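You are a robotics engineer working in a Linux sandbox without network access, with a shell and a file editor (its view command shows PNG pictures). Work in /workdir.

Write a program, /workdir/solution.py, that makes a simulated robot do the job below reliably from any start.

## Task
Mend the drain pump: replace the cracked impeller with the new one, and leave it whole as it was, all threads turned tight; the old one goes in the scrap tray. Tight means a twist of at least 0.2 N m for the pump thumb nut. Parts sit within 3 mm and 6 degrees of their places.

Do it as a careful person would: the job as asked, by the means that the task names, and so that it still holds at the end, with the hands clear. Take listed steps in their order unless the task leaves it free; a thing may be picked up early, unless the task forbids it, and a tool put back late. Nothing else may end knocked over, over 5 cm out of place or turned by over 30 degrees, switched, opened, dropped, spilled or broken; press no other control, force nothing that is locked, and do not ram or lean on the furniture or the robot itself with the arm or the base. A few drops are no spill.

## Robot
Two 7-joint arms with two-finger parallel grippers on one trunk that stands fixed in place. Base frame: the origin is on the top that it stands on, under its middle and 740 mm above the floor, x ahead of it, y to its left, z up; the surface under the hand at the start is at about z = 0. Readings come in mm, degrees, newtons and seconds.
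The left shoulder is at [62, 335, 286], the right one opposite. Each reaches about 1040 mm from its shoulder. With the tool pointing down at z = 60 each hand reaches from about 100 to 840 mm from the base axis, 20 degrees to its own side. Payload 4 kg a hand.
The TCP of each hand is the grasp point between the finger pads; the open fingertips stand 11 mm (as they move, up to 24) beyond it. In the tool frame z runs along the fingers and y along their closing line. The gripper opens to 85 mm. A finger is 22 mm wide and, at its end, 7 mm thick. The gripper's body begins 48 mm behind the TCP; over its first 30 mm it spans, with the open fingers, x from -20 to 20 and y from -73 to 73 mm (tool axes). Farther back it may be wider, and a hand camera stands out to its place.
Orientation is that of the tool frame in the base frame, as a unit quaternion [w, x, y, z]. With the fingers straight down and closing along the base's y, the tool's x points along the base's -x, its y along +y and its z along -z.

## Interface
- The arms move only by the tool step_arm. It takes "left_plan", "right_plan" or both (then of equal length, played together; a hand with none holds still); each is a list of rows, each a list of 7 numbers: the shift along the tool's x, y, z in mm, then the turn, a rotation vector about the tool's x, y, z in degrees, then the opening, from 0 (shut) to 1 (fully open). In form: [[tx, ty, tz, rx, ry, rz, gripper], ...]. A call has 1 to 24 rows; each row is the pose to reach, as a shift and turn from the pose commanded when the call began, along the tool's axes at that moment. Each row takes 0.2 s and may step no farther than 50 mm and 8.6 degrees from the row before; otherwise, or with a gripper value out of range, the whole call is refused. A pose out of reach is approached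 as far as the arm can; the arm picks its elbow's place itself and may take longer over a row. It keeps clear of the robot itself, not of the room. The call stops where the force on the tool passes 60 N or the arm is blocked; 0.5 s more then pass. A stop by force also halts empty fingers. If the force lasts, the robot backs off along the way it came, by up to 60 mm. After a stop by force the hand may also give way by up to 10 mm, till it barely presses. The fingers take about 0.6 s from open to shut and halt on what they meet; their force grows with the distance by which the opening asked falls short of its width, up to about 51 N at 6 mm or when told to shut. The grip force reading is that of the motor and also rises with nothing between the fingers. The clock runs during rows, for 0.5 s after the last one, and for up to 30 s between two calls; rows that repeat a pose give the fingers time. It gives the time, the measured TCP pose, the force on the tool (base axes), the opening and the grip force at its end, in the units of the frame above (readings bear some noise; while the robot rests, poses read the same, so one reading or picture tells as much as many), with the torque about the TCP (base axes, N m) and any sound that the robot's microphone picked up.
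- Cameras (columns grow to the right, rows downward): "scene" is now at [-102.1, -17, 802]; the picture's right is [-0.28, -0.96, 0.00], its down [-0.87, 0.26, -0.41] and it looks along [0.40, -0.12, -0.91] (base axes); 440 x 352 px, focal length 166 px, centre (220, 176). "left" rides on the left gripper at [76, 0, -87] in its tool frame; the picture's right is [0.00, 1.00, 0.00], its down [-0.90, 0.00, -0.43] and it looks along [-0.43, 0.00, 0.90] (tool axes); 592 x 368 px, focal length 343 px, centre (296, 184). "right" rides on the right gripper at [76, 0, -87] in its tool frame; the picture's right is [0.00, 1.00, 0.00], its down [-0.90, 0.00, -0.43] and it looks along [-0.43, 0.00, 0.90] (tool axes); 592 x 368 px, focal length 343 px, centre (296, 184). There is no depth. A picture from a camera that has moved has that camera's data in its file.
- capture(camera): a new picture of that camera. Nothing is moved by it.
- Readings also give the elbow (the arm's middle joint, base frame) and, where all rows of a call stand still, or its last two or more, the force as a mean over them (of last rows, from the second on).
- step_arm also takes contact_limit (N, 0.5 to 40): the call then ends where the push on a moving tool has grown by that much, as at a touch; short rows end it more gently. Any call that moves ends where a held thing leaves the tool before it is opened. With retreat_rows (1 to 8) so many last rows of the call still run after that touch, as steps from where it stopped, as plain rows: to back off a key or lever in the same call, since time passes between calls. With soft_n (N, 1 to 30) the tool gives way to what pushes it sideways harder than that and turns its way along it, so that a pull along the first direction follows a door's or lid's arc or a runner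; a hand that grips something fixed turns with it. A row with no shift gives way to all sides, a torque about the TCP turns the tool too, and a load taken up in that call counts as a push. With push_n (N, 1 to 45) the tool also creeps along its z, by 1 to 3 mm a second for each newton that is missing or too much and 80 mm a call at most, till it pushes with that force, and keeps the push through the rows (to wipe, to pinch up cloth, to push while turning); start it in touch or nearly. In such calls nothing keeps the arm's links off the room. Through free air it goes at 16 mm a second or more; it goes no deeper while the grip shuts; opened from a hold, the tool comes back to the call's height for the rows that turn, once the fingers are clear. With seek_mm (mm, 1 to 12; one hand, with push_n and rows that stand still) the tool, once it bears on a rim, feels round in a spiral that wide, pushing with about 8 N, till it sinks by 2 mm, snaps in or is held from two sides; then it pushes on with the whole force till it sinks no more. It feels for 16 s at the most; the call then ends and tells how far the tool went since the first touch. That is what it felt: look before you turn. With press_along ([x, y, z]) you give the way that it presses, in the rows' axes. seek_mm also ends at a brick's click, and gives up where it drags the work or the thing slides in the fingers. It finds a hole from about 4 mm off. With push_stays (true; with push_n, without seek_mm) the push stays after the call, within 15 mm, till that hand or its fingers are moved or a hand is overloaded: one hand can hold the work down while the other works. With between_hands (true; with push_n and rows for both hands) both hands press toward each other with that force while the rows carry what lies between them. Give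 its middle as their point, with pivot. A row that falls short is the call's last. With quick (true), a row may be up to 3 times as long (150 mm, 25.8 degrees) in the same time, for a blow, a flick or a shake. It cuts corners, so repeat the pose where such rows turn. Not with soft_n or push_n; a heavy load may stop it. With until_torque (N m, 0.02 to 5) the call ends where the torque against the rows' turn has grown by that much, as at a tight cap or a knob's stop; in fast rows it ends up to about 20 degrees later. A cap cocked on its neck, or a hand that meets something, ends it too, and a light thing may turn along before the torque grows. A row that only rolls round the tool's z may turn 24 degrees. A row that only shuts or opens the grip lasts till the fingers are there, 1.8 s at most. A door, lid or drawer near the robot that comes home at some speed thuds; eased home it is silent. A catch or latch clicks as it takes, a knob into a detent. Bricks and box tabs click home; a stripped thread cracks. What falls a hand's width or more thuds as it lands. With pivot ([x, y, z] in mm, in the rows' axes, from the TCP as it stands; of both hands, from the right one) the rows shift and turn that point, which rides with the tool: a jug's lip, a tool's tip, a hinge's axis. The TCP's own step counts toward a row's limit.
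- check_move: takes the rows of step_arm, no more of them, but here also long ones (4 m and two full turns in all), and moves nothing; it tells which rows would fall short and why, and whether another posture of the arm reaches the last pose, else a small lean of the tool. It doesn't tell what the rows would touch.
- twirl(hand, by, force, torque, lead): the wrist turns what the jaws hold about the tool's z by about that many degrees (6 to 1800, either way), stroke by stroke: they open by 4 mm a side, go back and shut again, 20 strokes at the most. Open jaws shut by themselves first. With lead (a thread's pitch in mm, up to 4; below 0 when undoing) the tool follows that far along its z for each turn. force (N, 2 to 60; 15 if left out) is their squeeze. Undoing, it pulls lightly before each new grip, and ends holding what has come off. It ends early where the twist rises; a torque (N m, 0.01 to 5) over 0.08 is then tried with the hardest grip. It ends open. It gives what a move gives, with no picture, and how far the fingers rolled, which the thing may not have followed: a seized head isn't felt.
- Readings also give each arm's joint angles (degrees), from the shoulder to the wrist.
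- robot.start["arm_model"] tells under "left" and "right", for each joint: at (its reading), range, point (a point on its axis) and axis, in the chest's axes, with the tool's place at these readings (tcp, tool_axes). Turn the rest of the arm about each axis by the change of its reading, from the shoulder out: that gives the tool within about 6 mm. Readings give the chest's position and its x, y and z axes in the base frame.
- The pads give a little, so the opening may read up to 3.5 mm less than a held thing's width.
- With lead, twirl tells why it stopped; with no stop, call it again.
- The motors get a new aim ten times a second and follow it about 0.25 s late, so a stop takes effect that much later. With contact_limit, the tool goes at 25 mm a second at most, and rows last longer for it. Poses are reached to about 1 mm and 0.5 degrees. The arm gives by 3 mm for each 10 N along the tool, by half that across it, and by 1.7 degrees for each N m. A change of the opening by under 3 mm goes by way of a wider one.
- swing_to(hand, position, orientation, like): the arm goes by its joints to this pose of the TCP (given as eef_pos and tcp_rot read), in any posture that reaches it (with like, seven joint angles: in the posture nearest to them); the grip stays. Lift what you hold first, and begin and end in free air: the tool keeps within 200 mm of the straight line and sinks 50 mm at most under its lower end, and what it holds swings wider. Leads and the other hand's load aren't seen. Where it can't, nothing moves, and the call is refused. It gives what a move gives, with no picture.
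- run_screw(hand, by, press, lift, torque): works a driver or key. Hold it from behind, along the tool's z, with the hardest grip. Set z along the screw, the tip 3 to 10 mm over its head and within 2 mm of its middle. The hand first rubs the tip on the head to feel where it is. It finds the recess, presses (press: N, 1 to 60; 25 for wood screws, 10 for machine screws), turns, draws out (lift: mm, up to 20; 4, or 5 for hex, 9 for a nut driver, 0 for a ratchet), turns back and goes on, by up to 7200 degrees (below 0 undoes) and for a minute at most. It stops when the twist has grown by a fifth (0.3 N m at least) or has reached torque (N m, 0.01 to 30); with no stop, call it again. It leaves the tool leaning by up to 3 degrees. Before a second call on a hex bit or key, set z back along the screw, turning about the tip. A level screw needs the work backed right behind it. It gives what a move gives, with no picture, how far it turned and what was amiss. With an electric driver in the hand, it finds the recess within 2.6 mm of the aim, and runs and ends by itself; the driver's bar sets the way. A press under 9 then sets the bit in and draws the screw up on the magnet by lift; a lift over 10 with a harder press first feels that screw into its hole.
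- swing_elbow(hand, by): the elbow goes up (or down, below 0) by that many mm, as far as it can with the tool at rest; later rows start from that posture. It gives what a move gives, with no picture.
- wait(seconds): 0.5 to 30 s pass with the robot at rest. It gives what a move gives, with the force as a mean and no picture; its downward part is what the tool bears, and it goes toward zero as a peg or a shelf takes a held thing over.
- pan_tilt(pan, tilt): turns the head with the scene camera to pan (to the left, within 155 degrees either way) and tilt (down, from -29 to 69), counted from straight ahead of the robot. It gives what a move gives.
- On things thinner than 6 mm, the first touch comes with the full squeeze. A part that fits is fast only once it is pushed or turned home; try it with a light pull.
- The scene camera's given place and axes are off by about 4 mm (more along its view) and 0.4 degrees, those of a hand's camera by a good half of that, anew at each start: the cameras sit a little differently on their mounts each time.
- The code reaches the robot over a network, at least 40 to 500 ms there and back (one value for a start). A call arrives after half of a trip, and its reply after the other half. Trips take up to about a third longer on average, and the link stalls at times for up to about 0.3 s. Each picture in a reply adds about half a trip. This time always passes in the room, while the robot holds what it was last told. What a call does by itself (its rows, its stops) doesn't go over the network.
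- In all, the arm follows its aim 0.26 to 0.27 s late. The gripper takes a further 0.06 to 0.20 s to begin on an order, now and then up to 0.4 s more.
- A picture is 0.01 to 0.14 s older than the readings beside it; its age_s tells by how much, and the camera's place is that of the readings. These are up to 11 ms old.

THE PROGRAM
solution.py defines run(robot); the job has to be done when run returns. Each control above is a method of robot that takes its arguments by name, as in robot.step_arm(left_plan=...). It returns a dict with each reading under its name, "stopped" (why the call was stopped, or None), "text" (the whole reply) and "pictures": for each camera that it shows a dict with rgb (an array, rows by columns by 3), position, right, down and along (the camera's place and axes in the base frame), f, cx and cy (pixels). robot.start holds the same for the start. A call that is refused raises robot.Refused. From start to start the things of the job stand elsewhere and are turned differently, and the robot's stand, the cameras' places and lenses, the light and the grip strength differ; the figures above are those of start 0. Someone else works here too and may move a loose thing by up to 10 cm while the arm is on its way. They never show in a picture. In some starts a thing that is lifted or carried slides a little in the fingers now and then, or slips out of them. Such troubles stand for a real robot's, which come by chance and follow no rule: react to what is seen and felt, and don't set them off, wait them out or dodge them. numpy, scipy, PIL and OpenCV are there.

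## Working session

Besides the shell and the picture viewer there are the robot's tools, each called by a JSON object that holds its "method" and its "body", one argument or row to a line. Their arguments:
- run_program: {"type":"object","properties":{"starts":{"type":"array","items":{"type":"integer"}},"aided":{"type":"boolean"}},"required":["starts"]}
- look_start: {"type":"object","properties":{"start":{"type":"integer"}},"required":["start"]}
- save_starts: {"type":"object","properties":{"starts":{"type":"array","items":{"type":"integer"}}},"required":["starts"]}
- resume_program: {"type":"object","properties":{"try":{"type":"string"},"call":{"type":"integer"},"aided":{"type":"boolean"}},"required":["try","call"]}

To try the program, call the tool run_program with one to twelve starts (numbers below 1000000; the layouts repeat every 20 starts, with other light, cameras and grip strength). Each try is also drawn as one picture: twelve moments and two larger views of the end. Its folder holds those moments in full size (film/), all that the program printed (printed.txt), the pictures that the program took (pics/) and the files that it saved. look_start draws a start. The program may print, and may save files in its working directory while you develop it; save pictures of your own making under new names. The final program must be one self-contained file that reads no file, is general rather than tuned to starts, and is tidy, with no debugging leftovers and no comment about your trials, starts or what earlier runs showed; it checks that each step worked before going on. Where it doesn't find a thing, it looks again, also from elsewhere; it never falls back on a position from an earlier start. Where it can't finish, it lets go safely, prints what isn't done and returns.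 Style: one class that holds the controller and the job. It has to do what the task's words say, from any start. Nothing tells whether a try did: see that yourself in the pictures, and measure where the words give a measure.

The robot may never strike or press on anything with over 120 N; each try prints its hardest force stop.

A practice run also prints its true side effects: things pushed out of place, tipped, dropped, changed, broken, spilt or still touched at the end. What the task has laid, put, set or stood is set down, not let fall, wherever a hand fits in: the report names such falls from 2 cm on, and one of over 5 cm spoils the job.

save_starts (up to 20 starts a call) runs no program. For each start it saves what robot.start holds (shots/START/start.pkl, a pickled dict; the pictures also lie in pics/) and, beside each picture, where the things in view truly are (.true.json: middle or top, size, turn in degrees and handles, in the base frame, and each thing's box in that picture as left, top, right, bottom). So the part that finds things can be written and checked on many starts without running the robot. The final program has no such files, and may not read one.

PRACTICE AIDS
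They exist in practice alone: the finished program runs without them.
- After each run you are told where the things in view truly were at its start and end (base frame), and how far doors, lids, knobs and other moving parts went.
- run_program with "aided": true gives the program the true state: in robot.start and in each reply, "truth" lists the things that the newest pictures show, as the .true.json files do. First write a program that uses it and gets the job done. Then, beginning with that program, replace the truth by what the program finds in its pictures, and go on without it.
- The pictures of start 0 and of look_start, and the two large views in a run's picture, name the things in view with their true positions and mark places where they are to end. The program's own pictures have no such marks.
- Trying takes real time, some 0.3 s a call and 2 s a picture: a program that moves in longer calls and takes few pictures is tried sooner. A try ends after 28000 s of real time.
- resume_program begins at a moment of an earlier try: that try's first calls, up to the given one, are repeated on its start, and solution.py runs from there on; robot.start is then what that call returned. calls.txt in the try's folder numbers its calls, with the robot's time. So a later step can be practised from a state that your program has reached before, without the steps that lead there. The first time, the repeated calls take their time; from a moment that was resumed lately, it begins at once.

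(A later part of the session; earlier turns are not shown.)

```bash
cd /workdir && ls -la . dev src old && wc -l src/*.py solution.py && cat dev/build.sh && cat src/vision.py
```

```text
.:
total 96
drwxr-xr-x  9 agent agent  4096 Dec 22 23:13 .
drwxr-xr-x 22 root  root   4096 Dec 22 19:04 ..
drwxr-xr-x  2 agent agent  4096 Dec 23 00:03 dev
drwxr-xr-x  2 agent agent  4096 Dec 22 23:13 old
drwxr-xr-x  2 agent agent  4096 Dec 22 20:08 pics
drwxr-xr-x 30 agent agent  4096 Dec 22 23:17 runs
drwxr-xr-x 22 agent agent  4096 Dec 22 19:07 shots
-rw-r--r--  1 agent agent 61059 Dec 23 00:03 solution.py
drwxr-xr-x  2 agent agent  4096 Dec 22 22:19 src
drwxr-xr-x  3 agent agent  4096 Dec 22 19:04 start0

dev:
total 176
drwxr-xr-x 2 agent agent 4096 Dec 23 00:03 .
drwxr-xr-x 9 agent agent 4096 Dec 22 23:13 ..
-rw-r--r-- 1 agent agent 3839 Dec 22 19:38 base.py
-rwxr-xr-x 1 agent agent  344 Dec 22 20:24 build.sh
-rw-r--r-- 1 agent agent  753 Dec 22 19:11 chk1.py
-rw-r--r-- 1 agent agent 7705 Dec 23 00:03 debug.py
-rw-r--r-- 1 agent agent 1125 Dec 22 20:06 dims.json
-rw-r--r-- 1 agent agent 1405 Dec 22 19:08 e1.py
-rw-r--r-- 1 agent agent 1493 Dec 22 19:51 e10.py
-rw-r--r-- 1 agent agent 1371 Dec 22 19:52 e11.py
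-rw-r--r-- 1 agent agent  910 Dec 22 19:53 e12.py
-rw-r--r-- 1 agent agent  838 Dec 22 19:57 e13.py
-rw-r--r-- 1 agent agent 1329 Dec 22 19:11 e2.py
-rw-r--r-- 1 agent agent 1366 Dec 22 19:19 e3.py
-rw-r--r-- 1 agent agent  253 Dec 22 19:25 e4.py
-rw-r--r-- 1 agent agent 1215 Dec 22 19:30 e5.py
-rw-r--r-- 1 agent agent 2006 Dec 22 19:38 e6.py
-rw-r--r-- 1 agent agent 1904 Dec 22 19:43 e7.py
-rw-r--r-- 1 agent agent 2078 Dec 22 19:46 e8.py
-rw-r--r-- 1 agent agent 1835 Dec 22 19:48 e9.py
-rw-r--r-- 1 agent agent  379 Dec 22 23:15 ed.py
-rw-r--r-- 1 agent agent 1313 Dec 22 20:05 fitdims.py
-rw-r--r-- 1 agent agent 2482 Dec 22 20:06 fitdims2.py
-rw-r--r-- 1 agent agent   39 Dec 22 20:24 m_all.py
-rw-r--r-- 1 agent agent 1046 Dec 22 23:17 m_drop.py
-rw-r--r-- 1 agent agent  296 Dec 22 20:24 m_survey.py
-rw-r--r-- 1 agent agent 2690 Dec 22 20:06 models.py
-rw-r--r-- 1 agent agent  536 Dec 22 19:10 mont.py
-rw-r--r-- 1 agent agent  636 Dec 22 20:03 ortho.py
-rw-r--r-- 1 agent agent  932 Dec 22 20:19 ov.py
-rw-r--r-- 1 agent agent 1357 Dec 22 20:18 t1.py
-rw-r--r-- 1 agent agent 1499 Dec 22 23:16 t10.py
-rw-r--r-- 1 agent agent 1858 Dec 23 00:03 t11.py
-rw-r--r-- 1 agent agent 1558 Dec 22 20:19 t2.py
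-rw-r--r-- 1 agent agent  532 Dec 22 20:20 t3.py
-rw-r--r-- 1 agent agent  705 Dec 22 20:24 t4.py
-rw-r--r-- 1 agent agent 1883 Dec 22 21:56 t5.py
-rw-r--r-- 1 agent agent 1800 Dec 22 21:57 t6.py
-rw-r--r-- 1 agent agent 1847 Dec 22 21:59 t7.py
-rw-r--r-- 1 agent agent 1198 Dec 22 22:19 t8.py
-rw-r--r-- 1 agent agent 1706 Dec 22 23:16 t9.py
-rw-r--r-- 1 agent agent 6131 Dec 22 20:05 vis.py

old:
total 60
drwxr-xr-x 2 agent agent  4096 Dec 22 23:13 .
drwxr-xr-x 9 agent agent  4096 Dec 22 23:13 ..
-rw-r--r-- 1 agent agent 34847 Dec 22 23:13 job_019.py
-rw-r--r-- 1 agent agent 14363 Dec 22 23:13 vision_019.py

src:
total 128
drwxr-xr-x 2 agent agent  4096 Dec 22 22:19 .
drwxr-xr-x 9 agent agent  4096 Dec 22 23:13 ..
-rw-r--r-- 1 agent agent 61059 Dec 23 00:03 clean.py
-rw-r--r-- 1 agent agent 44835 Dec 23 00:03 job.py
-rw-r--r-- 1 agent agent 16224 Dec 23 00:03 vision.py
  1248 src/clean.py
   879 src/job.py
   369 src/vision.py
  1248 solution.py
  3744 total
#!/bin/bash
# build.sh [main file]: without an argument, the clean program
cd /workdir
cat src/vision.py src/job.py > src/clean.py
if [ -n "$1" ]; then cat src/clean.py dev/debug.py "$1" > solution.py; else cp src/clean.py solution.py; fi
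python -m pyflakes solution.py 2>/dev/null; python -c "import ast;ast.parse(open('solution.py').read())"
"""Mends the drain pump: swaps the cracked impeller for the new one and closes the pump again.

Things are found by their colour and then measured by fitting the edges of their shapes to the
pictures of the hand cameras. Lengths are in mm, angles in degrees, poses are 4 x 4 matrices.
"""
import itertools
import math

import cv2
import numpy as np
from scipy.ndimage import grey_closing
from scipy.spatial.transform import Rotation


# Poses

def frame(position=(0, 0, 0), yaw=0.0, turn=None):
    """The pose at a position with a yaw or a rotation matrix."""
    pose, c, s = np.eye(4), math.cos(math.radians(yaw)), math.sin(math.radians(yaw))
    pose[:3, :3] = ((c, -s, 0), (s, c, 0), (0, 0, 1)) if turn is None else turn
    pose[:3, 3] = position
    return pose


def twist(six):
    """The pose given by a shift and a rotation vector."""
    return frame(six[:3], turn=Rotation.from_rotvec(six[3:], degrees=True).as_matrix())


def untwist(pose):
    return np.concatenate([pose[:3, 3], Rotation.from_matrix(pose[:3, :3]).as_rotvec(degrees=True)])


def pitched(angle):
    return twist([0, 0, 0, 0, angle, 0])


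def leaning(leans):
    """Turns that lean a thing by each of the given angles, toward all sides."""
    return [frame(yaw=side) @ pitched(lean) for lean in leans
            for side in np.linspace(0, 360, max(1, round(16 * math.sin(math.radians(lean)))), endpoint=False)]


def tool_down(position, yaw, tilt=0.0):
    """A tool that points down; a positive tilt swings it about its closing line, camera upward."""
    return frame(position, yaw) @ pitched(180 + tilt)


def raised(pose, by):
    return frame((0, 0, by)) @ pose


def apply(pose, points):
    return np.asarray(points, float) @ pose[:3, :3].T + pose[:3, 3]


def yaw_of(pose):
    return math.degrees(math.atan2(-pose[0, 1], pose[1, 1]))


def lean_of(pose):
    return math.degrees(math.acos(np.clip(pose[2, 2], -1, 1)))


def apart(a, b):
    """The level distance between two poses."""
    return math.dist(a[:2, 3], b[:2, 3])


def wrap(angle):
    return (angle + 180) % 360 - 180


# Shapes, as lists of solids

def lathe(profile, bore=0.0, at=np.eye(4)):
    return {"at": at, "profile": np.array(profile, float), "bore": bore}


def block(low, high, at=np.eye(4)):
    return {"at": at, "low": np.array(low, float), "high": np.array(high, float)}


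def outline(corners, at=np.eye(4)):
    return {"at": at, "corners": np.array(corners, float)}


def placed(shape, pose):
    return [dict(solid, at=pose @ solid["at"]) for solid in shape]


def inside(shape, points, grow=0.0):
    hit = np.zeros(points.shape[:-1], bool)
    for solid in shape:
        p = apply(np.linalg.inv(solid["at"]), points.reshape(-1, 3)).reshape(points.shape)
        if "low" in solid:
            hit |= ((p > solid["low"] - grow) & (p < solid["high"] + grow)).all(-1)
        elif "profile" in solid:
            radii, heights = solid["profile"].T
            level = (p[..., 2] > heights[0] - grow) & (p[..., 2] < heights[-1] + grow)
            r, z = np.hypot(p[level, 0], p[level, 1]), p[level, 2]
            hollow = solid["bore"] - grow if solid["bore"] else 0
            hit[level] |= (r < np.interp(z, heights, radii) + grow) & (r >= hollow)
    return hit


def solid_edges(solid, eye, spacing):
    """Points on the edges and outlines of a solid, each with the edge's direction, in its own frame."""
    runs = []

    def line(a, b):
        a, b = np.array(a, float), np.array(b, float)
        count = int(math.dist(a, b) / spacing)
        if count >= 2:
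            points = a + np.outer((np.arange(count) + 0.5) / count, b - a)
            runs.append(np.hstack([points, np.tile((b - a) / math.dist(a, b), (count, 1))]))

    def circle(r, z):
        a = np.linspace(0, 2 * np.pi, max(14, int(2 * np.pi * r / spacing)), endpoint=False)
        runs.append(np.stack([r * np.cos(a), r * np.sin(a), 0 * a + z, -np.sin(a), np.cos(a), 0 * a], 1))

    if "corners" in solid:
        for a, b in zip(solid["corners"], np.roll(solid["corners"], 1, 0)):
            line(a, b)
    elif "low" in solid:
        for corner in np.ndindex(2, 2, 2):
            a = np.where(corner, solid["high"], solid["low"])
            for axis in np.eye(3, dtype=bool):
                line(a, np.where(axis, solid["high"], a))
    else:
        profile = solid["profile"]
        for r, z in profile:
            circle(r, z)
        if solid["bore"]:
            circle(solid["bore"], profile[0, 1])
            circle(solid["bore"], profile[-1, 1])
        away, bearing = math.hypot(eye[0], eye[1]), math.atan2(eye[1], eye[0])
        for (r, z), (r2, z2) in zip(profile, profile[1:]):
            if r == r2 and away > 1.5 * r:
                for a in bearing + np.array([-1, 1]) * math.acos(r / away):
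                    line((r * math.cos(a), r * math.sin(a), z), (r * math.cos(a), r * math.sin(a), z2))
    return np.concatenate(runs)


def lowest(shape):
    return min(apply(solid["at"], solid_edges(solid, np.zeros(3), 3)[:, :3])[:, 2].min() for solid in shape)


def resting(shape, pose):
    """The pose, lowered or raised until the shape touches the table."""
    return raised(pose, -lowest(placed(shape, pose)))


def visible_edges(shape, view, spacing=2.0):
    """The edge points of a placed shape that nothing hides, their directions, and how many face the camera."""
    eye = view["pose"][:3, 3]

    def unhidden(solids, steps):
        rays = (eye - points) / np.linalg.norm(eye - points, axis=1, keepdims=True)
        seen = ~inside(solids, points[:, None] + rays[:, None] * steps[:, None], -0.1).any(1)
        return points[seen], tangents[seen]

    edges = [solid_edges(solid, apply(np.linalg.inv(solid["at"]), eye), spacing) for solid in shape]
    points = np.concatenate([apply(solid["at"], e[:, :3]) for solid, e in zip(shape, edges)])
    tangents = np.concatenate([e[:, 3:] @ solid["at"][:3, :3].T for solid, e in zip(shape, edges)])
    for steps in (np.arange(0.6, 6, 0.8), np.arange(6, 90, 2.0)):
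        points, tangents = unhidden(shape, steps)
    return *unhidden(view["cover"], np.arange(2, 330, 3.0)), len(points)


# Pictures

def make_view(picture, mount=np.eye(4), cover=(), bias=0.0):
    """A picture with its camera's pose, corrected by mount and bias; cover is what stands before the camera."""
    axes = Rotation.from_matrix(np.stack([picture[k] for k in ("right", "down", "along")], 1)).as_matrix()
    rgb = cv2.GaussianBlur(np.asarray(picture["rgb"], np.float32), (0, 0), 0.6)
    pose = frame(np.subtract(picture["position"], bias), turn=axes) @ mount
    return {"pose": pose, "f": picture["f"], "cover": list(cover),
            "centre": np.array([picture["cx"], picture["cy"]]) - 0.5, "rgb": rgb, "tone": 16 * np.sqrt(rgb + 8)}


def pixels(view, points):
    p = apply(np.linalg.inv(view["pose"]), points.reshape(-1, 3)).reshape(points.shape)
    return view["centre"] + view["f"] * p[..., :2] / np.maximum(p[..., 2:], 1.0)


def sample(image, uv):
    uv = uv.astype(np.float32)
    return cv2.remap(image, uv[..., 0], uv[..., 1], cv2.INTER_LINEAR, borderMode=cv2.BORDER_REPLICATE)


def framed(view, uv):
    return ((uv > 3) & (uv < np.array(view["rgb"].shape[1::-1]) - 4)).all(-1)


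CELL = 3.0
GRID = np.stack(np.meshgrid(np.arange(-60, 720, CELL), np.arange(-720, 720, CELL), indexing="ij"), -1)


def distances(pose):
    """How far each cell of the level grid is from a pose."""
    return np.linalg.norm(GRID - pose[:2, 3], axis=-1)


def under(level_map, points):
    """The values of a map on the level grid under the given points."""
    cells = np.clip(np.round((points[:, :2] - GRID[0, 0]) / CELL), 0, np.array(level_map.shape) - 1).astype(int)
    return level_map[tuple(cells.T)]


def cheapest(cost):
    """The place on the table with the least cost."""
    return frame((*GRID[np.unravel_index(cost.argmin(), cost.shape)], 0))


def depth_in(mask):
    """How far each cell of the level grid is from the nearest cell outside a mask."""
    return cv2.distanceTransform(mask.astype(np.uint8), cv2.DIST_L2, 5) * CELL


def colour_maps(view, height):
    """Where each colour shows on the level grid at the given height."""
    uv = pixels(view, np.dstack([GRID, np.full(GRID.shape[:2], height)]))
    red, green, blue = np.log(sample(view["rgb"], uv) + 6).transpose(2, 0, 1)
    a, b = red - green, green - blue
    wood = (a > 0.25) & (abs(a - b) < 0.4)
    hidden = np.zeros(view["rgb"].shape[:2], np.uint8)
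    for solid in view["cover"]:
        if "low" in solid:
            corners = apply(solid["at"], list(itertools.product(*zip(solid["low"], solid["high"]))))
            cv2.fillConvexPoly(hidden, cv2.convexHull(pixels(view, corners).astype(np.int32)), 1)
    seen = framed(view, uv) & (sample(hidden, uv) == 0)
    light, tint = (v - np.median(v[wood & seen] if (wood & seen).any() else v) for v in (green, b - a))
    grey = (abs(a) < 0.25) & (abs(b) < 0.32)
    maps = {"seen": seen, "wood": wood, "grey": grey, "white": grey & (light > 0.5) & (a + b > -0.25),
            "red": a - b > 0.5, "blue": a + b < -0.45, "yellow": (b > 0.55) & (a < 0.3),
            "brown": (a > 0.25) & (tint > 0.1)}
    return {colour: mask & seen for colour, mask in maps.items()}


def map_table(view):
    """How far each cell is from anything but bare table, from the table's far edge, and from the walls alone.

    Things on the table cut narrow notches into the far edge of the bare wood, the leaflet a wide one.
    """
    free = depth_in(cv2.medianBlur(colour_maps(view, 0)["wood"].astype(np.uint8), 3))
    edge = np.pad((GRID[..., 0] * (free > 15)).max(0) + 15, 200)
    return free, *(depth_in(GRID[..., 0] < grey_closing(edge, round(notch / CELL))[200:-200]) for notch in (220, 520))


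def disc(radius):
    return cv2.getStructuringElement(cv2.MORPH_ELLIPSE, (2 * round(radius / CELL) + 1,) * 2)


def patches(mask, radius, allowed, count=3):
    """The merits and places of the patches of a mask that best match a free-standing disc of that radius."""
    inner, outer = (cv2.filter2D(mask.astype(np.float32), -1, disc(r) / disc(r).sum()) for r in (radius, 2 * radius))
    merit = (inner - (4 * outer - inner) / 3) * allowed
    for _ in range(count):
        if merit.max() < 0.2:
            return
        place = cheapest(-merit)
        yield merit.max(), place
        merit[distances(place) < 2 * radius] = 0


def edge_maps(view, slack):
    """For eight directions, how clear an edge across it lies within slack pixels of each pixel."""
    dx, dy = (cv2.Sobel(view["tone"], -1, *d) / 8 for d in ((1, 0), (0, 1)))
    slopes = np.stack([np.linalg.norm(dx * math.cos(a) + dy * math.sin(a), axis=2) for a in np.arange(8) * np.pi / 8])
    steepest = slopes.max(0) + 1e-3
    maps = np.clip((steepest - 3) / 14, 0, 1) * (slopes / steepest) ** 8
    near = np.ones((2 * slack - 1,) * 2)
    return np.stack([cv2.GaussianBlur(cv2.dilate(m, near), (0, 0), 0.5 * slack) for m in maps])


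def scan(shape, views, poses, shifts, slack, count=3):
    """Of the given poses under the given shifts, those few whose edges best meet the pictures'."""
    merits = np.zeros((len(poses), len(shifts)))
    for view in views:
        maps = edge_maps(view, slack)
        for merit, pose in zip(merits, poses):
            points, tangents, facing = visible_edges(placed(shape, pose), view, 3.5)
            if len(points) < 12:
                continue
            along = pixels(view, points + tangents) - pixels(view, points)
            across = np.round(np.arctan2(along[:, 0], -along[:, 1]) * 8 / np.pi).astype(int) % 8
            uv = np.round(pixels(view, points + shifts[:, None])).astype(int)
            shown = framed(view, uv)
            met = maps[across, uv[..., 1] * shown, uv[..., 0] * shown] * shown
            merit += met.sum(1) / max(len(points), 0.6 * facing)
    return [frame(shifts[merits[k].argmax()]) @ poses[k] for k in np.argsort(-merits.max(1))[:count]]


def edge_offsets(view, uv, normal, reach):
    """How far along its normal each point is from an edge in the picture, and how clear that edge is."""
    offsets = np.arange(-reach - 1, reach + 1.01, 0.5)
    probe = uv[:, None] + normal[:, None] * offsets[:, None]
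    along = (normal[:, ::-1] * [1, -1])[:, None]
    profile = sum(sample(view["tone"], probe + k * along) for k in (-1, 0, 1)) / 3
    slope = np.linalg.norm(profile[:, 2:] - profile[:, :-2], axis=2) / math.sqrt(3)
    left, mid, right, offsets = slope[:, :-2], slope[:, 1:-1], slope[:, 2:], offsets[2:-2]
    merit = np.where((mid >= left) & (mid > right), np.sqrt(mid) * np.exp(-(offsets / reach) ** 2), 0)
    peak = np.arange(len(uv)), merit.argmax(1)
    bend = np.minimum(left[peak] - 2 * mid[peak] + right[peak], -1e-6)
    offset = offsets[peak[1]] + 0.25 * np.clip((left[peak] - right[peak]) / bend, -1, 1)
    return offset, np.clip((mid[peak] - 2) / 8, 0, 1) * (merit[peak] > 0) * framed(view, uv)


def refine(shape, pose, views, play, pivot=None, mount_play=(0,) * 6, reaches=(5, 4, 3, 2, 2)):
    """Fits a shape's edges to the views by least squares.

    The pose may give by about play along and about the axes of pivot, and the camera on its mount by
    mount_play. Gives the share of edges that were met, the pose and the change of the mount.
    """
    pivot = frame(pose[:3, 3]) if pivot is None else pivot
    spread = np.concatenate([play, mount_play])
    free, x = np.flatnonzero(spread), np.zeros(12)

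    def motion(values):
        return pivot @ twist(values[:6]) @ np.linalg.inv(pivot)

    def project(values, view, points):
        return pixels(dict(view, pose=view["pose"] @ twist(values[6:])), apply(motion(values), points))

    edges = [visible_edges(placed(shape, pose), view) for view in views]
    if min(len(points) for points, _, _ in edges) < 20:
        return 0.0, pose, np.eye(4)
    for reach in reaches:
        rows, misses, met = [np.diag(1 / spread[free])], [-x[free] / spread[free]], []
        for view, (points, tangents, facing) in zip(views, edges):
            uv = project(x, view, points)
            normal = (project(x, view, points + 0.2 * tangents) - uv)[:, ::-1] * [1, -1]
            normal /= np.linalg.norm(normal, axis=1, keepdims=True) + 1e-9
            offset, clarity = edge_offsets(view, uv, normal, reach)
            weight = np.sqrt(clarity / (1 + (4 * offset / reach) ** 2))
            moved = np.stack([project(x + 1e-3 * step, view, points) - uv for step in np.eye(12)[free]])
            rows.append((1e3 * (moved * normal).sum(2) * weight).T)
            misses.append(offset * weight)
            met.append((clarity * np.exp(-offset ** 2)).sum() / max(framed(view, uv).sum(), 0.55 * facing))
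        x[free] += np.linalg.lstsq(np.vstack(rows), np.concatenate(misses), rcond=None)[0]
    return min(met), motion(x) @ pose, twist(x[6:])


def best(fits):
    """Of pairs of a share of met edges and a pose, the one with the greatest share."""
    return max(fits, key=lambda fit: fit[0], default=(0.0, None))


# The things of the job, each with its origin in the middle of its foot

def square(half, height):
    return outline([(half, half, height), (-half, half, height), (-half, -half, height), (half, -half, height)])


STUDS = (-48, 48)
MOTOR = [block((-59.7, -45, 0), (59.7, 45, 5.5)), block((-59.3, -39.5, 53.7), (59.3, 31.4, 58)),
         lathe([(7.4, 58), (7.4, 60)]), lathe([(3, 60), (3, 75.4)]),
         outline([(-5.1, -34.2, 58), (-19.4, -29.9, 58), (-19.4, -38.8, 58)]),
         *(lathe([(3, 58), (3, 80), (1.85, 84)], at=frame((x, 0, 0))) for x in STUDS)]
COVER = [lathe([(27.6, 0), (27.6, 23.8), (24.5, 26.8)]),
         lathe([(13, 26.8), (13, 45), (13.9, 45.01), (13, 48.8)], 9.8),
         lathe([(9.1, 15), (9.1, 57.8)], 6.3, twist([8, 0, 12.8, 90, 0, 0])),
         block((24, -6.8, 0), (42, 6.8, 8.9)), block((-42, -6.8, 0), (-24, 6.8, 8.9)),
         *(lathe([(9, 0), (9, 14)], 3.9, frame((x, 0, 0))) for x in STUDS)]
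NUT = [lathe([(7.9, 0), (5.9, 4.4), (5.9, 14.8), (12.9, 14.81), (12.9, 24)], 3.1)]
IMPELLER = [lathe([(20, 0), (20, 3.1)]), lathe([(7, 3.1), (7, 18)], 3.3),
            *(block((6.5, -1.25, 3.1), (20, 1.25, 15.4), frame(yaw=a)) for a in range(0, 360, 90))]
TRAY = [square(64.5, 12)]
```

```bash
cd /workdir && sed -n 1,420p src/job.py
```

```text
# colour, radius, level: the patch that it makes in a picture and the height of that patch
# period: the turn after which it looks the same; room: the radius that it and the hand round it need
# grip, yaws: where the TCP holds it; width: the gap of the fingers on it; margin: how much wider they open
# pinches: levels and widths at which the fingertips can take it, however it lies; steady: the lean it recovers from
# seat: its place on the pump; entry: how far it slides down to that place
A_NUT = {"shape": NUT, "colour": "yellow", "radius": 13, "level": 20, "period": 30, "room": 40, "top": 24,
         "grip": 32.5, "yaws": range(0, 360, 30), "width": 25.6, "margin": 14, "entry": 6,
         "pinches": [(19.4, 25.6), (1, 15.4)], "steady": 5}
AN_IMPELLER = {"shape": IMPELLER, "radius": 20, "level": 10, "period": 90, "room": 45, "top": 18,
               "grip": 29.5, "yaws": range(45, 360, 90), "width": 24.7, "margin": 11, "entry": 15.4,
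               "pinches": [(1.5, 39.5)], "steady": 55, "seat": frame((0, 0, 60))}
THINGS = {
    "pump": {"shape": MOTOR, "colour": "grey", "radius": 52, "level": 45, "period": 360, "room": 110},
    "scrap tray": {"shape": TRAY, "colour": "red", "radius": 68, "level": 8, "period": 90, "room": 90},
    "cover": {"shape": COVER, "colour": "grey", "radius": 32, "level": 22, "period": 360, "room": 70, "top": 49,
              "grip": 54, "yaws": (90, 270), "width": 26.5, "margin": 17, "entry": 26,
              "pinches": [(43, 26.5)], "steady": 20, "seat": frame((0, 0, 58))},
    "cracked impeller": dict(AN_IMPELLER, colour="brown"),
    "new impeller": dict(AN_IMPELLER, colour="white"),
    "first nut": dict(A_NUT, seat=frame((STUDS[0], 0, 72))),
    "second nut": dict(A_NUT, seat=frame((STUDS[1], 0, 72))),
}
NUTS = ("first nut", "second nut")
NUT_WIDTH = A_NUT["width"]
PITCH = 1.0
THREAD = 6.0
TURNING_HEIGHT = 111.0
TRAY_FLOOR = 4.0
CLEAR_HEIGHT = 130.0
LEAFLET_LEAN = np.array([0.4, 0, 0])
TIGHT, PROOF = 0.36, 0.28

# Shares of a shape's edges that a picture has to show
CERTAIN, SURE, LIKELY, FAINT = 0.62, 0.52, 0.36, 0.22


def stands(pose):
    """Whether a part at a pose stands upright on the table or in a tray."""
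    return lean_of(pose) < 10 and pose[2, 3] < 2 * TRAY_FLOOR


# The robot

SIDES = {"left": 1, "right": -1}
UPPER_ARM, FOREARM, HAND = 421.0, 314.0, 310.0
NEAREST, FARTHEST = 285.0, 715.0
FULL_GAP, EMPTY_GAP = 85.0, 9.0
ACROSS, ALONG = 0, 2
MOUNT_PLAY = (2.5, 2.5, 3, 0.3, 0.3, 0.3)


def fingertip(gap):
    return float(np.interp(gap, (25, 38, 47, 64, 85), (24, 22.8, 21.4, 18, 11)))


def fingers(gap):
    """The fingers and their links in the tool frame."""
    tip = fingertip(gap)
    finger = [block((-11.5, gap / 2, tip - 40), (11.5, gap / 2 + 8, tip + 0.5)),
              block((-20, gap / 2 + 2, -60), (20, gap / 2 + 32, tip - 36))]
    return finger + placed(finger, frame(yaw=180))


def hand_points(gap):
    """Points all over the hand, its camera and its wrist, in the tool frame."""
    rest = [block((-20, -60, -80), (20, 60, -48)), block((40, -45, -125), (100, 45, -72)),
            block((-45, -45, -310), (45, 45, -100))]
    return np.concatenate([apply(b["at"], list(itertools.product(*np.linspace(b["low"], b["high"], 4).T)))
                           for b in fingers(gap) + rest])


class PumpRepair:
    """The controller and the job. One hand works at a time, while the other waits high up."""

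    def __init__(self, robot):
        self.robot = robot
        self.readings = dict(robot.start)
        chest = frame(robot.start["chest position"], turn=np.transpose(robot.start["chest axes"]))
        self.shoulder = {hand: apply(chest, robot.start["arm_model"][hand]["point"][1]) for hand in SIDES}
        self.opening = dict.fromkeys(SIDES, FULL_GAP)
        self.hand = "left"
        self.parked = set()
        self.mounts = {}
        self.free = self.to_edge = self.to_wall = self.bench = None
        self.loose, self.fallen = {}, set()
        self.fitted = {name: THINGS[name]["seat"] for name in ("cracked impeller", "cover", *NUTS)}
        self.held = self.hold = None

    # Moving

    @property
    def tool(self):
        w, x, y, z = self.readings[self.hand + "_tcp_rot"]
        return frame(self.readings[self.hand + "_eef_pos"], turn=Rotation.from_quat([x, y, z, w]).as_matrix())

    @property
    def gap(self):
        return self.readings[self.hand + "_finger_gap"]

    def call(self, control, **arguments):
        """Gives one order to the robot and tells why it stopped, if it did."""
        reply = control(**arguments)
        self.readings.update(reply)
        if self.held and self.gap < EMPTY_GAP:
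            name = self.held
            self.lose(name)
            raise RuntimeError(f"the {name} slipped out of the fingers")
        return reply["stopped"]

    def play(self, rows, **guard):
        plan = [[*map(float, row), self.opening[self.hand] / FULL_GAP] for row in rows]
        return self.call(self.robot.step_arm, **{self.hand + "_plan": plan}, **guard)

    def grip(self, opening):
        self.opening[self.hand] = min(opening, FULL_GAP)
        self.play([np.zeros(6)])

    def wrist(self, hand, pose):
        return apply(pose, (0, 0, -HAND)) - self.shoulder[hand]

    def bearing(self, hand, pose):
        x, y, _ = self.wrist(hand, pose)
        return math.degrees(math.atan2(y, x))

    def roll(self, hand, pose):
        """The last joint's turn from the middle of its range, where the camera faces the shoulder."""
        return wrap(yaw_of(pose) - self.bearing(hand, pose) - 180)

    def facing(self, position, roll=0.0, tilt=0.0):
        """The working hand's pose at a position with the given roll."""
        return tool_down(position, self.bearing(self.hand, tool_down(position, 0)) + 180 + roll, tilt)

    def posture(self, hand, pose):
        """How far the upper arm and the forearm lean from upright, with the elbow on top."""
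        wrist = self.wrist(hand, pose)
        span = np.linalg.norm(wrist)
        upper, fore = (math.acos((a ** 2 + span ** 2 - b ** 2) / (2 * a * span))
                       for a, b in ((UPPER_ARM, FOREARM), (FOREARM, UPPER_ARM)))
        return np.degrees(math.acos(wrist[2] / span) + np.array([-upper, fore]))

    def strain(self, hand, pose):
        """How awkward a pose is for an arm: infinite where it, or the room just over it, is out of reach."""
        spans = [np.linalg.norm(self.wrist(hand, raised(pose, by))) for by in (0, 30)]
        roll, lean = abs(self.roll(hand, pose)), 180 - lean_of(pose)
        if min(spans) < NEAREST or max(spans) > FARTHEST or roll > min(150, spans[0] - 230) or lean > 72:
            return math.inf
        forearm = frame(yaw=self.bearing(hand, pose)) @ pitched(self.posture(hand, pose)[1])
        if lean_of(forearm.T @ pose) > 110:
            return math.inf
        return (roll / 120) ** 2 + ((spans[0] - 520) / 200) ** 4 + lean / 4 + (lean / 45) ** 4

    def within_reach(self, pose):
        """The pose, shifted toward or away from the shoulder as far as the working arm needs it."""
        x, y, z = self.wrist(self.hand, pose)
        level = math.hypot(x, y)
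        limits = (math.sqrt(max(span ** 2 - z ** 2, 150 ** 2)) for span in (NEAREST, FARTHEST))
        return frame(np.array([x, y, 0]) * (np.clip(level, *limits) / level - 1)) @ pose

    def move(self, goal, step=40.0, **guard):
        """Goes straight to a pose, turning the way that the last joint allows; tells if it was stopped."""
        hand, start = self.hand, self.tool
        swing = self.roll(hand, goal) - self.roll(hand, start)
        swing += wrap(self.bearing(hand, goal) - self.bearing(hand, start))
        tilt = untwist(np.linalg.inv(frame(yaw=swing) @ start) @ goal) * [0, 0, 0, 1, 1, 1]
        shift = goal[:3, 3] - start[:3, 3]
        count = math.ceil(max(np.linalg.norm(shift) / step, (abs(swing) + np.linalg.norm(tilt)) / 7.5, 1))
        path = [frame(start[:3, 3] + share * shift, share * swing) @ frame(turn=start[:3, :3]) @ twist(share * tilt)
                for share in np.arange(1, count + 1) / count]
        for first in range(0, count, 22):
            leg, here = path[first:first + 22], np.linalg.inv(self.tool)
            stopped = self.play([untwist(here @ pose) for pose in leg], **guard)
            if stopped and guard:
                return True
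            if stopped or math.dist(self.tool[:3, 3], leg[-1][:3, 3]) > 8:
                raise RuntimeError(f"the {hand} hand did not get where it was sent ({stopped})")
        return False

    def settle(self, goal):
        """Takes out what is left of the error of a move."""
        for _ in range(3):
            error = untwist(np.linalg.inv(goal) @ self.tool)
            if math.hypot(*error[:2]) < 0.35 and abs(error[2]) < 0.8 and np.linalg.norm(error[3:]) < 0.7:
                return
            self.move(goal)

    def lower(self, goal, step=1.5, force=5.0):
        """Feels its way down to a pose and tells how far above it the tool came to rest."""
        self.move(goal, step, contact_limit=force)
        return self.tool[2, 3] - goal[2, 3]

    def clear_height(self):
        """The height of the TCP at which the fingers and what they hold pass over everything."""
        return CLEAR_HEIGHT + max(24, self.hold[2, 3] if self.held else 0)

    def rise(self):
        """Goes straight up out of what is round the fingers, and on to the clear height."""
        rest = self.clear_height() - self.tool[2, 3]
        if rest > 2:
            top = raised(self.tool, rest)
            if rest > 30 and apart(top, self.within_reach(top)) > 1:
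                self.move(raised(self.tool, 30), 15)
            self.move(self.within_reach(top), 25)

    def travel(self, goal):
        """Goes to a pose in free air by way of the clear height, and comes down to it with care."""
        over = self.within_reach(raised(goal, max(0, self.clear_height() - goal[2, 3])))
        goal = self.within_reach(goal)
        if self.hand in self.parked:
            self.swing(self.within_reach(raised(over, max(0, 260 - over[2, 3]))))
            self.parked.discard(self.hand)
        step = untwist(np.linalg.inv(self.tool) @ goal)
        if apart(self.tool, goal) > 12 or np.linalg.norm(step[3:]) > 15 or self.tool[2, 3] > over[2, 3] + 30:
            self.rise()
            self.move(over)
            self.lift_elbow()
        if goal[2, 3] < min(self.tool[2, 3], self.clear_height()) - 3:
            if self.lower(goal, 5, 8) > 4:
                raise RuntimeError("something is in the way of the hand")
        elif math.dist(self.tool[:3, 3], goal[:3, 3]) > 3:
            self.move(goal)

    def lift_elbow(self):
        """Brings an elbow that has swung out to the side, toward the walls, back up."""
        x, y, _ = self.wrist(self.hand, self.tool)
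        elbow = self.readings[self.hand + "_elbow"] - self.shoulder[self.hand]
        if abs(x * elbow[1] - y * elbow[0]) / math.hypot(x, y) > 150:
            self.call(self.robot.swing_elbow, hand=self.hand, by=150)

    def swing(self, goal):
        """Swings the working arm to a pose high over the table, with its elbow on top."""
        hand, (upper, fore) = self.hand, self.posture(self.hand, goal)
        like = np.array([-SIDES[hand] * self.bearing(hand, goal), upper, 0, fore - upper, 0, lean_of(goal) - fore,
                         -SIDES[hand] * self.roll(hand, goal)])
        turn = np.roll(Rotation.from_matrix(goal[:3, :3]).as_quat(), 1)
        if self.call(self.robot.swing_to, hand=hand, position=goal[:3, 3].tolist(), orientation=turn.tolist(),
                     like=like.tolist()):
            raise RuntimeError(f"the {hand} arm was stopped in its swing")

    def park(self, hand):
        """Raises an arm out of the way of the other one and of the scene camera."""
        if hand not in self.parked:
            self.hand = hand
            self.rise()
            if self.tool[2, 3] < 370:
                self.move(self.within_reach(raised(self.tool, min(370 - self.tool[2, 3], 110))))
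            self.swing(self.facing(self.shoulder[hand] + (265, -115 * SIDES[hand], 440), tilt=45))
            self.parked.add(hand)

    def use(self, hand):
        """Makes a hand the working one, with its camera ready to measure."""
        for other in SIDES.keys() - {hand}:
            self.park(other)
        self.hand = hand
        if hand not in self.mounts:
            self.calibrate()

    def best_hand(self, position):
        return min(SIDES, key=lambda hand: abs(np.linalg.norm(self.wrist(hand, tool_down(position, 0))) - 520))

    # Seeing

    def where(self, name):
        if name in self.fitted:
            return self.loose["pump"] @ self.fitted[name]
        return self.tool @ self.hold if name == self.held else self.loose[name]

    def solids(self, names):
        return [solid for name in names for solid in placed(THINGS[name]["shape"], self.where(name))]

    def look(self):
        picture = self.robot.capture(camera=self.hand)["pictures"][self.hand]
        mount, bias = self.mounts.get(self.hand, (np.eye(4), 0.0))
        return make_view(picture, mount, placed(fingers(self.gap), self.tool), bias)

    def pump_shape(self):
        """The motor with what can be seen of the parts that are on it now."""
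        shown = [name for name in self.fitted if "impeller" not in name or "cover" not in self.fitted]
        return MOTOR + [solid for name in shown for solid in placed(THINGS[name]["shape"], self.fitted[name])]

    def look_at(self, place, roll=0):
        """A view from high over a place, or as near to it as the walls allow."""
        if not self.held and self.gap < FULL_GAP - 5:
            self.rise()
            self.grip(FULL_GAP)
        place = cheapest(distances(place) + 1e4 * ((self.to_wall < 140) | ~self.bench))
        self.travel(self.facing((*place[:2, 3], 260), roll, 15))
        return self.look()

    def twins(self, name):
        """The poses of the other known things of the same shape."""
        return [self.where(other) for other in {*self.loose, *self.fitted} - {name}
                if THINGS[other]["shape"] is THINGS[name]["shape"]]

    def plausible(self, name, pose):
        """Whether a thing could be at a pose: not in the table, not beyond its edge, not where its twin is."""
        thing = THINGS[name]
        middle, *others = (apply(p, (0, 0, thing["level"])) for p in (pose, *self.twins(name)))
        return (lowest(placed(thing["shape"], pose)) > -3 and under(self.to_edge, middle[None]).all()
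                and all(math.dist(middle, other) > thing["radius"] for other in others))

    def candidates(self, name, mask):
        """The merits and places of a mask's patches of a thing's size on the bench, but for that of its twin."""
        radius = THINGS[name]["radius"]
        for twin in self.twins(name):
            mask = mask * (distances(twin) > radius + CELL)
        return list(patches(mask, radius, self.bench))

    def spot(self, name, view):
        """Measures an upright thing where it was, or wherever its colour shows; tells if it was there."""
        thing, last = THINGS[name], self.loose.get(name)
        shape = self.pump_shape() if name == "pump" else thing["shape"]
        view = dict(view, cover=view["cover"] + self.solids([self.held] if self.held else []))
        mask, floor = colour_maps(view, thing["level"])[thing["colour"]], colour_maps(view, TRAY_FLOOR)
        play = (5, 5, 0, 0, 0, 0 if shape is NUT else 5)
        mount_play = (0,) * 6 if self.hand in self.mounts else MOUNT_PLAY
        all_yaws = (0,) if shape is NUT else range(0, thing["period"], 6)

        def fits_round(middle, yaws, reach):
            ring = floor["seen"] & (abs(distances(middle) - thing["radius"] - 7) < 5)
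            in_a_tray = "grip" in thing and (floor["red"] | floor["blue"])[ring].sum() > floor["wood"][ring].sum()
            middle = raised(middle, TRAY_FLOOR * in_a_tray - middle[2, 3])
            pitch = 2.5 * math.dist(view["pose"][:3, 3], middle[:3, 3]) / view["f"]
            steps = np.arange(-reach, reach + pitch, pitch)
            shifts = np.array(list(itertools.product(steps, steps, [0])))
            for guess in scan(shape, [view], [middle @ frame(yaw=yaw) for yaw in yaws], shifts, 2):
                met, pose, _ = refine(shape, guess, [view], play, mount_play=mount_play)
                if self.plausible(name, pose):
                    yield met * min(1, 0.5 + 1.5 * mask[distances(pose) < thing["radius"]].mean()), pose

        fits = [(0.0, last)]
        if last is not None:
            fits += fits_round(last, (-4, 0, 4) if thing["period"] == 360 else all_yaws, 7 if name == "pump" else 12)
        for _, middle in self.candidates(name, mask):
            met, pose = best(fits)
            if name == "pump" and (met > SURE or met > LIKELY and last is not None and apart(pose, last) < 3):
                break
            if met > SURE and apart(pose, middle) < 0.3 * thing["radius"]:
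                break
            fits += fits_round(middle, all_yaws, 6 + 0.45 * thing["radius"])
        met, pose = best(fits)
        if met >= LIKELY:
            self.loose[name] = pose
        return met >= LIKELY

    def likely_middles(self, name, views, place):
        """Points where a part may lie: where several views agree on its colour, and at the place itself."""
        thing, found = THINGS[name], []
        for level in range(10, 110, 15):
            votes = np.mean([colour_maps(view, level)[thing["colour"]] for view in views], 0)
            for merit, patch in self.candidates(name, votes ** 2 * (distances(place) < 200)):
                found.append((merit, raised(patch, level)))
        middles = [middle for _, middle in sorted(found, key=lambda item: -item[0])]
        middles = [middle for k, middle in enumerate(middles) if all(apart(middle, m) > 25 for m in middles[:k])]
        on_the_pump = apart(place, self.loose["pump"]) < 45
        return middles[:2] + [frame((*place[:2, 3], thing["top"] / 2 + 70 * on_the_pump))]

    def examine(self, name, views, place):
        """Measures a part near a place from several views, however it lies; tells if it was there."""
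        thing, shape = THINGS[name], THINGS[name]["shape"]
        middles, from_middle = self.likely_middles(name, views, place), frame((0, 0, -thing["top"] / 2))
        views = [dict(view, cover=view["cover"] + placed(self.pump_shape(), self.loose["pump"])) for view in views]
        steps = 3 * np.arange(-(thing["radius"] // 4), thing["radius"] // 4 + 1)
        shifts = np.array(list(itertools.product(steps, steps, range(-12, 13, 4))))
        spins, play = ((0,), (9, 9, 9, 9, 9, 0)) if shape is NUT else (range(0, thing["period"], 15), (9,) * 6)
        fits = []
        for leans, middle in itertools.product(((0, 180), (90, 135), (22, 45), (68, 112, 158)), middles):
            poses = [middle @ turn @ frame(yaw=spin) @ from_middle for turn in leaning(leans) for spin in spins]
            for pose in scan(shape, views, poses, shifts, 3, 4):
                for reaches in ((8, 7, 6, 5, 4), (4, 3, 2, 2)):
                    met, pose, _ = refine(shape, pose, views, play, pose @ np.linalg.inv(from_middle), reaches=reaches)
                fits.append((met * self.plausible(name, pose), pose))
            if best(fits)[0] > CERTAIN:
                break
        met, pose = best(fits)
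        if met >= LIKELY:
            self.loose[name] = frame((*pose[:2, 3], 0), yaw_of(pose)) if stands(pose) else pose
        return met >= LIKELY

    def find(self, name):
        """Looks for a loose thing from three sides of its last place, and then wherever its colour shows."""
        thing = THINGS[name]

        def places():
            if name in self.loose:
                yield self.loose[name]
            for y in (0, 280, -280):
                mask = colour_maps(self.look_at(frame((270, y, 0))), thing["level"])[thing["colour"]]
                yield from (place for _, place in self.candidates(name, mask)[:2])

        for place in places():
            views = (self.look_at(place, roll) for roll in (0, 80, -80))
            if self.examine(name, list(views), place) if "grip" in thing else any(self.spot(name, v) for v in views):
                return
        raise RuntimeError(f"the {name} is nowhere to be seen")

    def sight(self, name, view=None):
        """Brings what is known of a thing's place up to date; tells whether it was seen from where the hand is.

        A part that has been moved may also have been upset, so it gets a closer look.
        """
        name = "pump" if name in self.fitted else name
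        before = self.loose[name]
        if self.spot(name, view or self.look()) and ("grip" not in THINGS[name] or apart(before, self.loose[name]) < 15):
            return True
        self.find(name)
        if not stands(self.loose[name]):
            self.fallen.add(name)
            raise RuntimeError(f"the {name} has fallen over")
        return False

    def calibrate(self):
        """Finds the errors of the working hand's camera from views of the pump from all sides.

        The mount is the error that turns with the hand; the bias, against the tool's readings, does not.
        """
        self.find("pump")
        views, arms = [], []
        for roll, height, aside in ((-90, 215, 45), (-90, 160, -10), (0, 185, -35), (90, 160, 10), (90, 215, -45)):
            before = self.loose["pump"]
```

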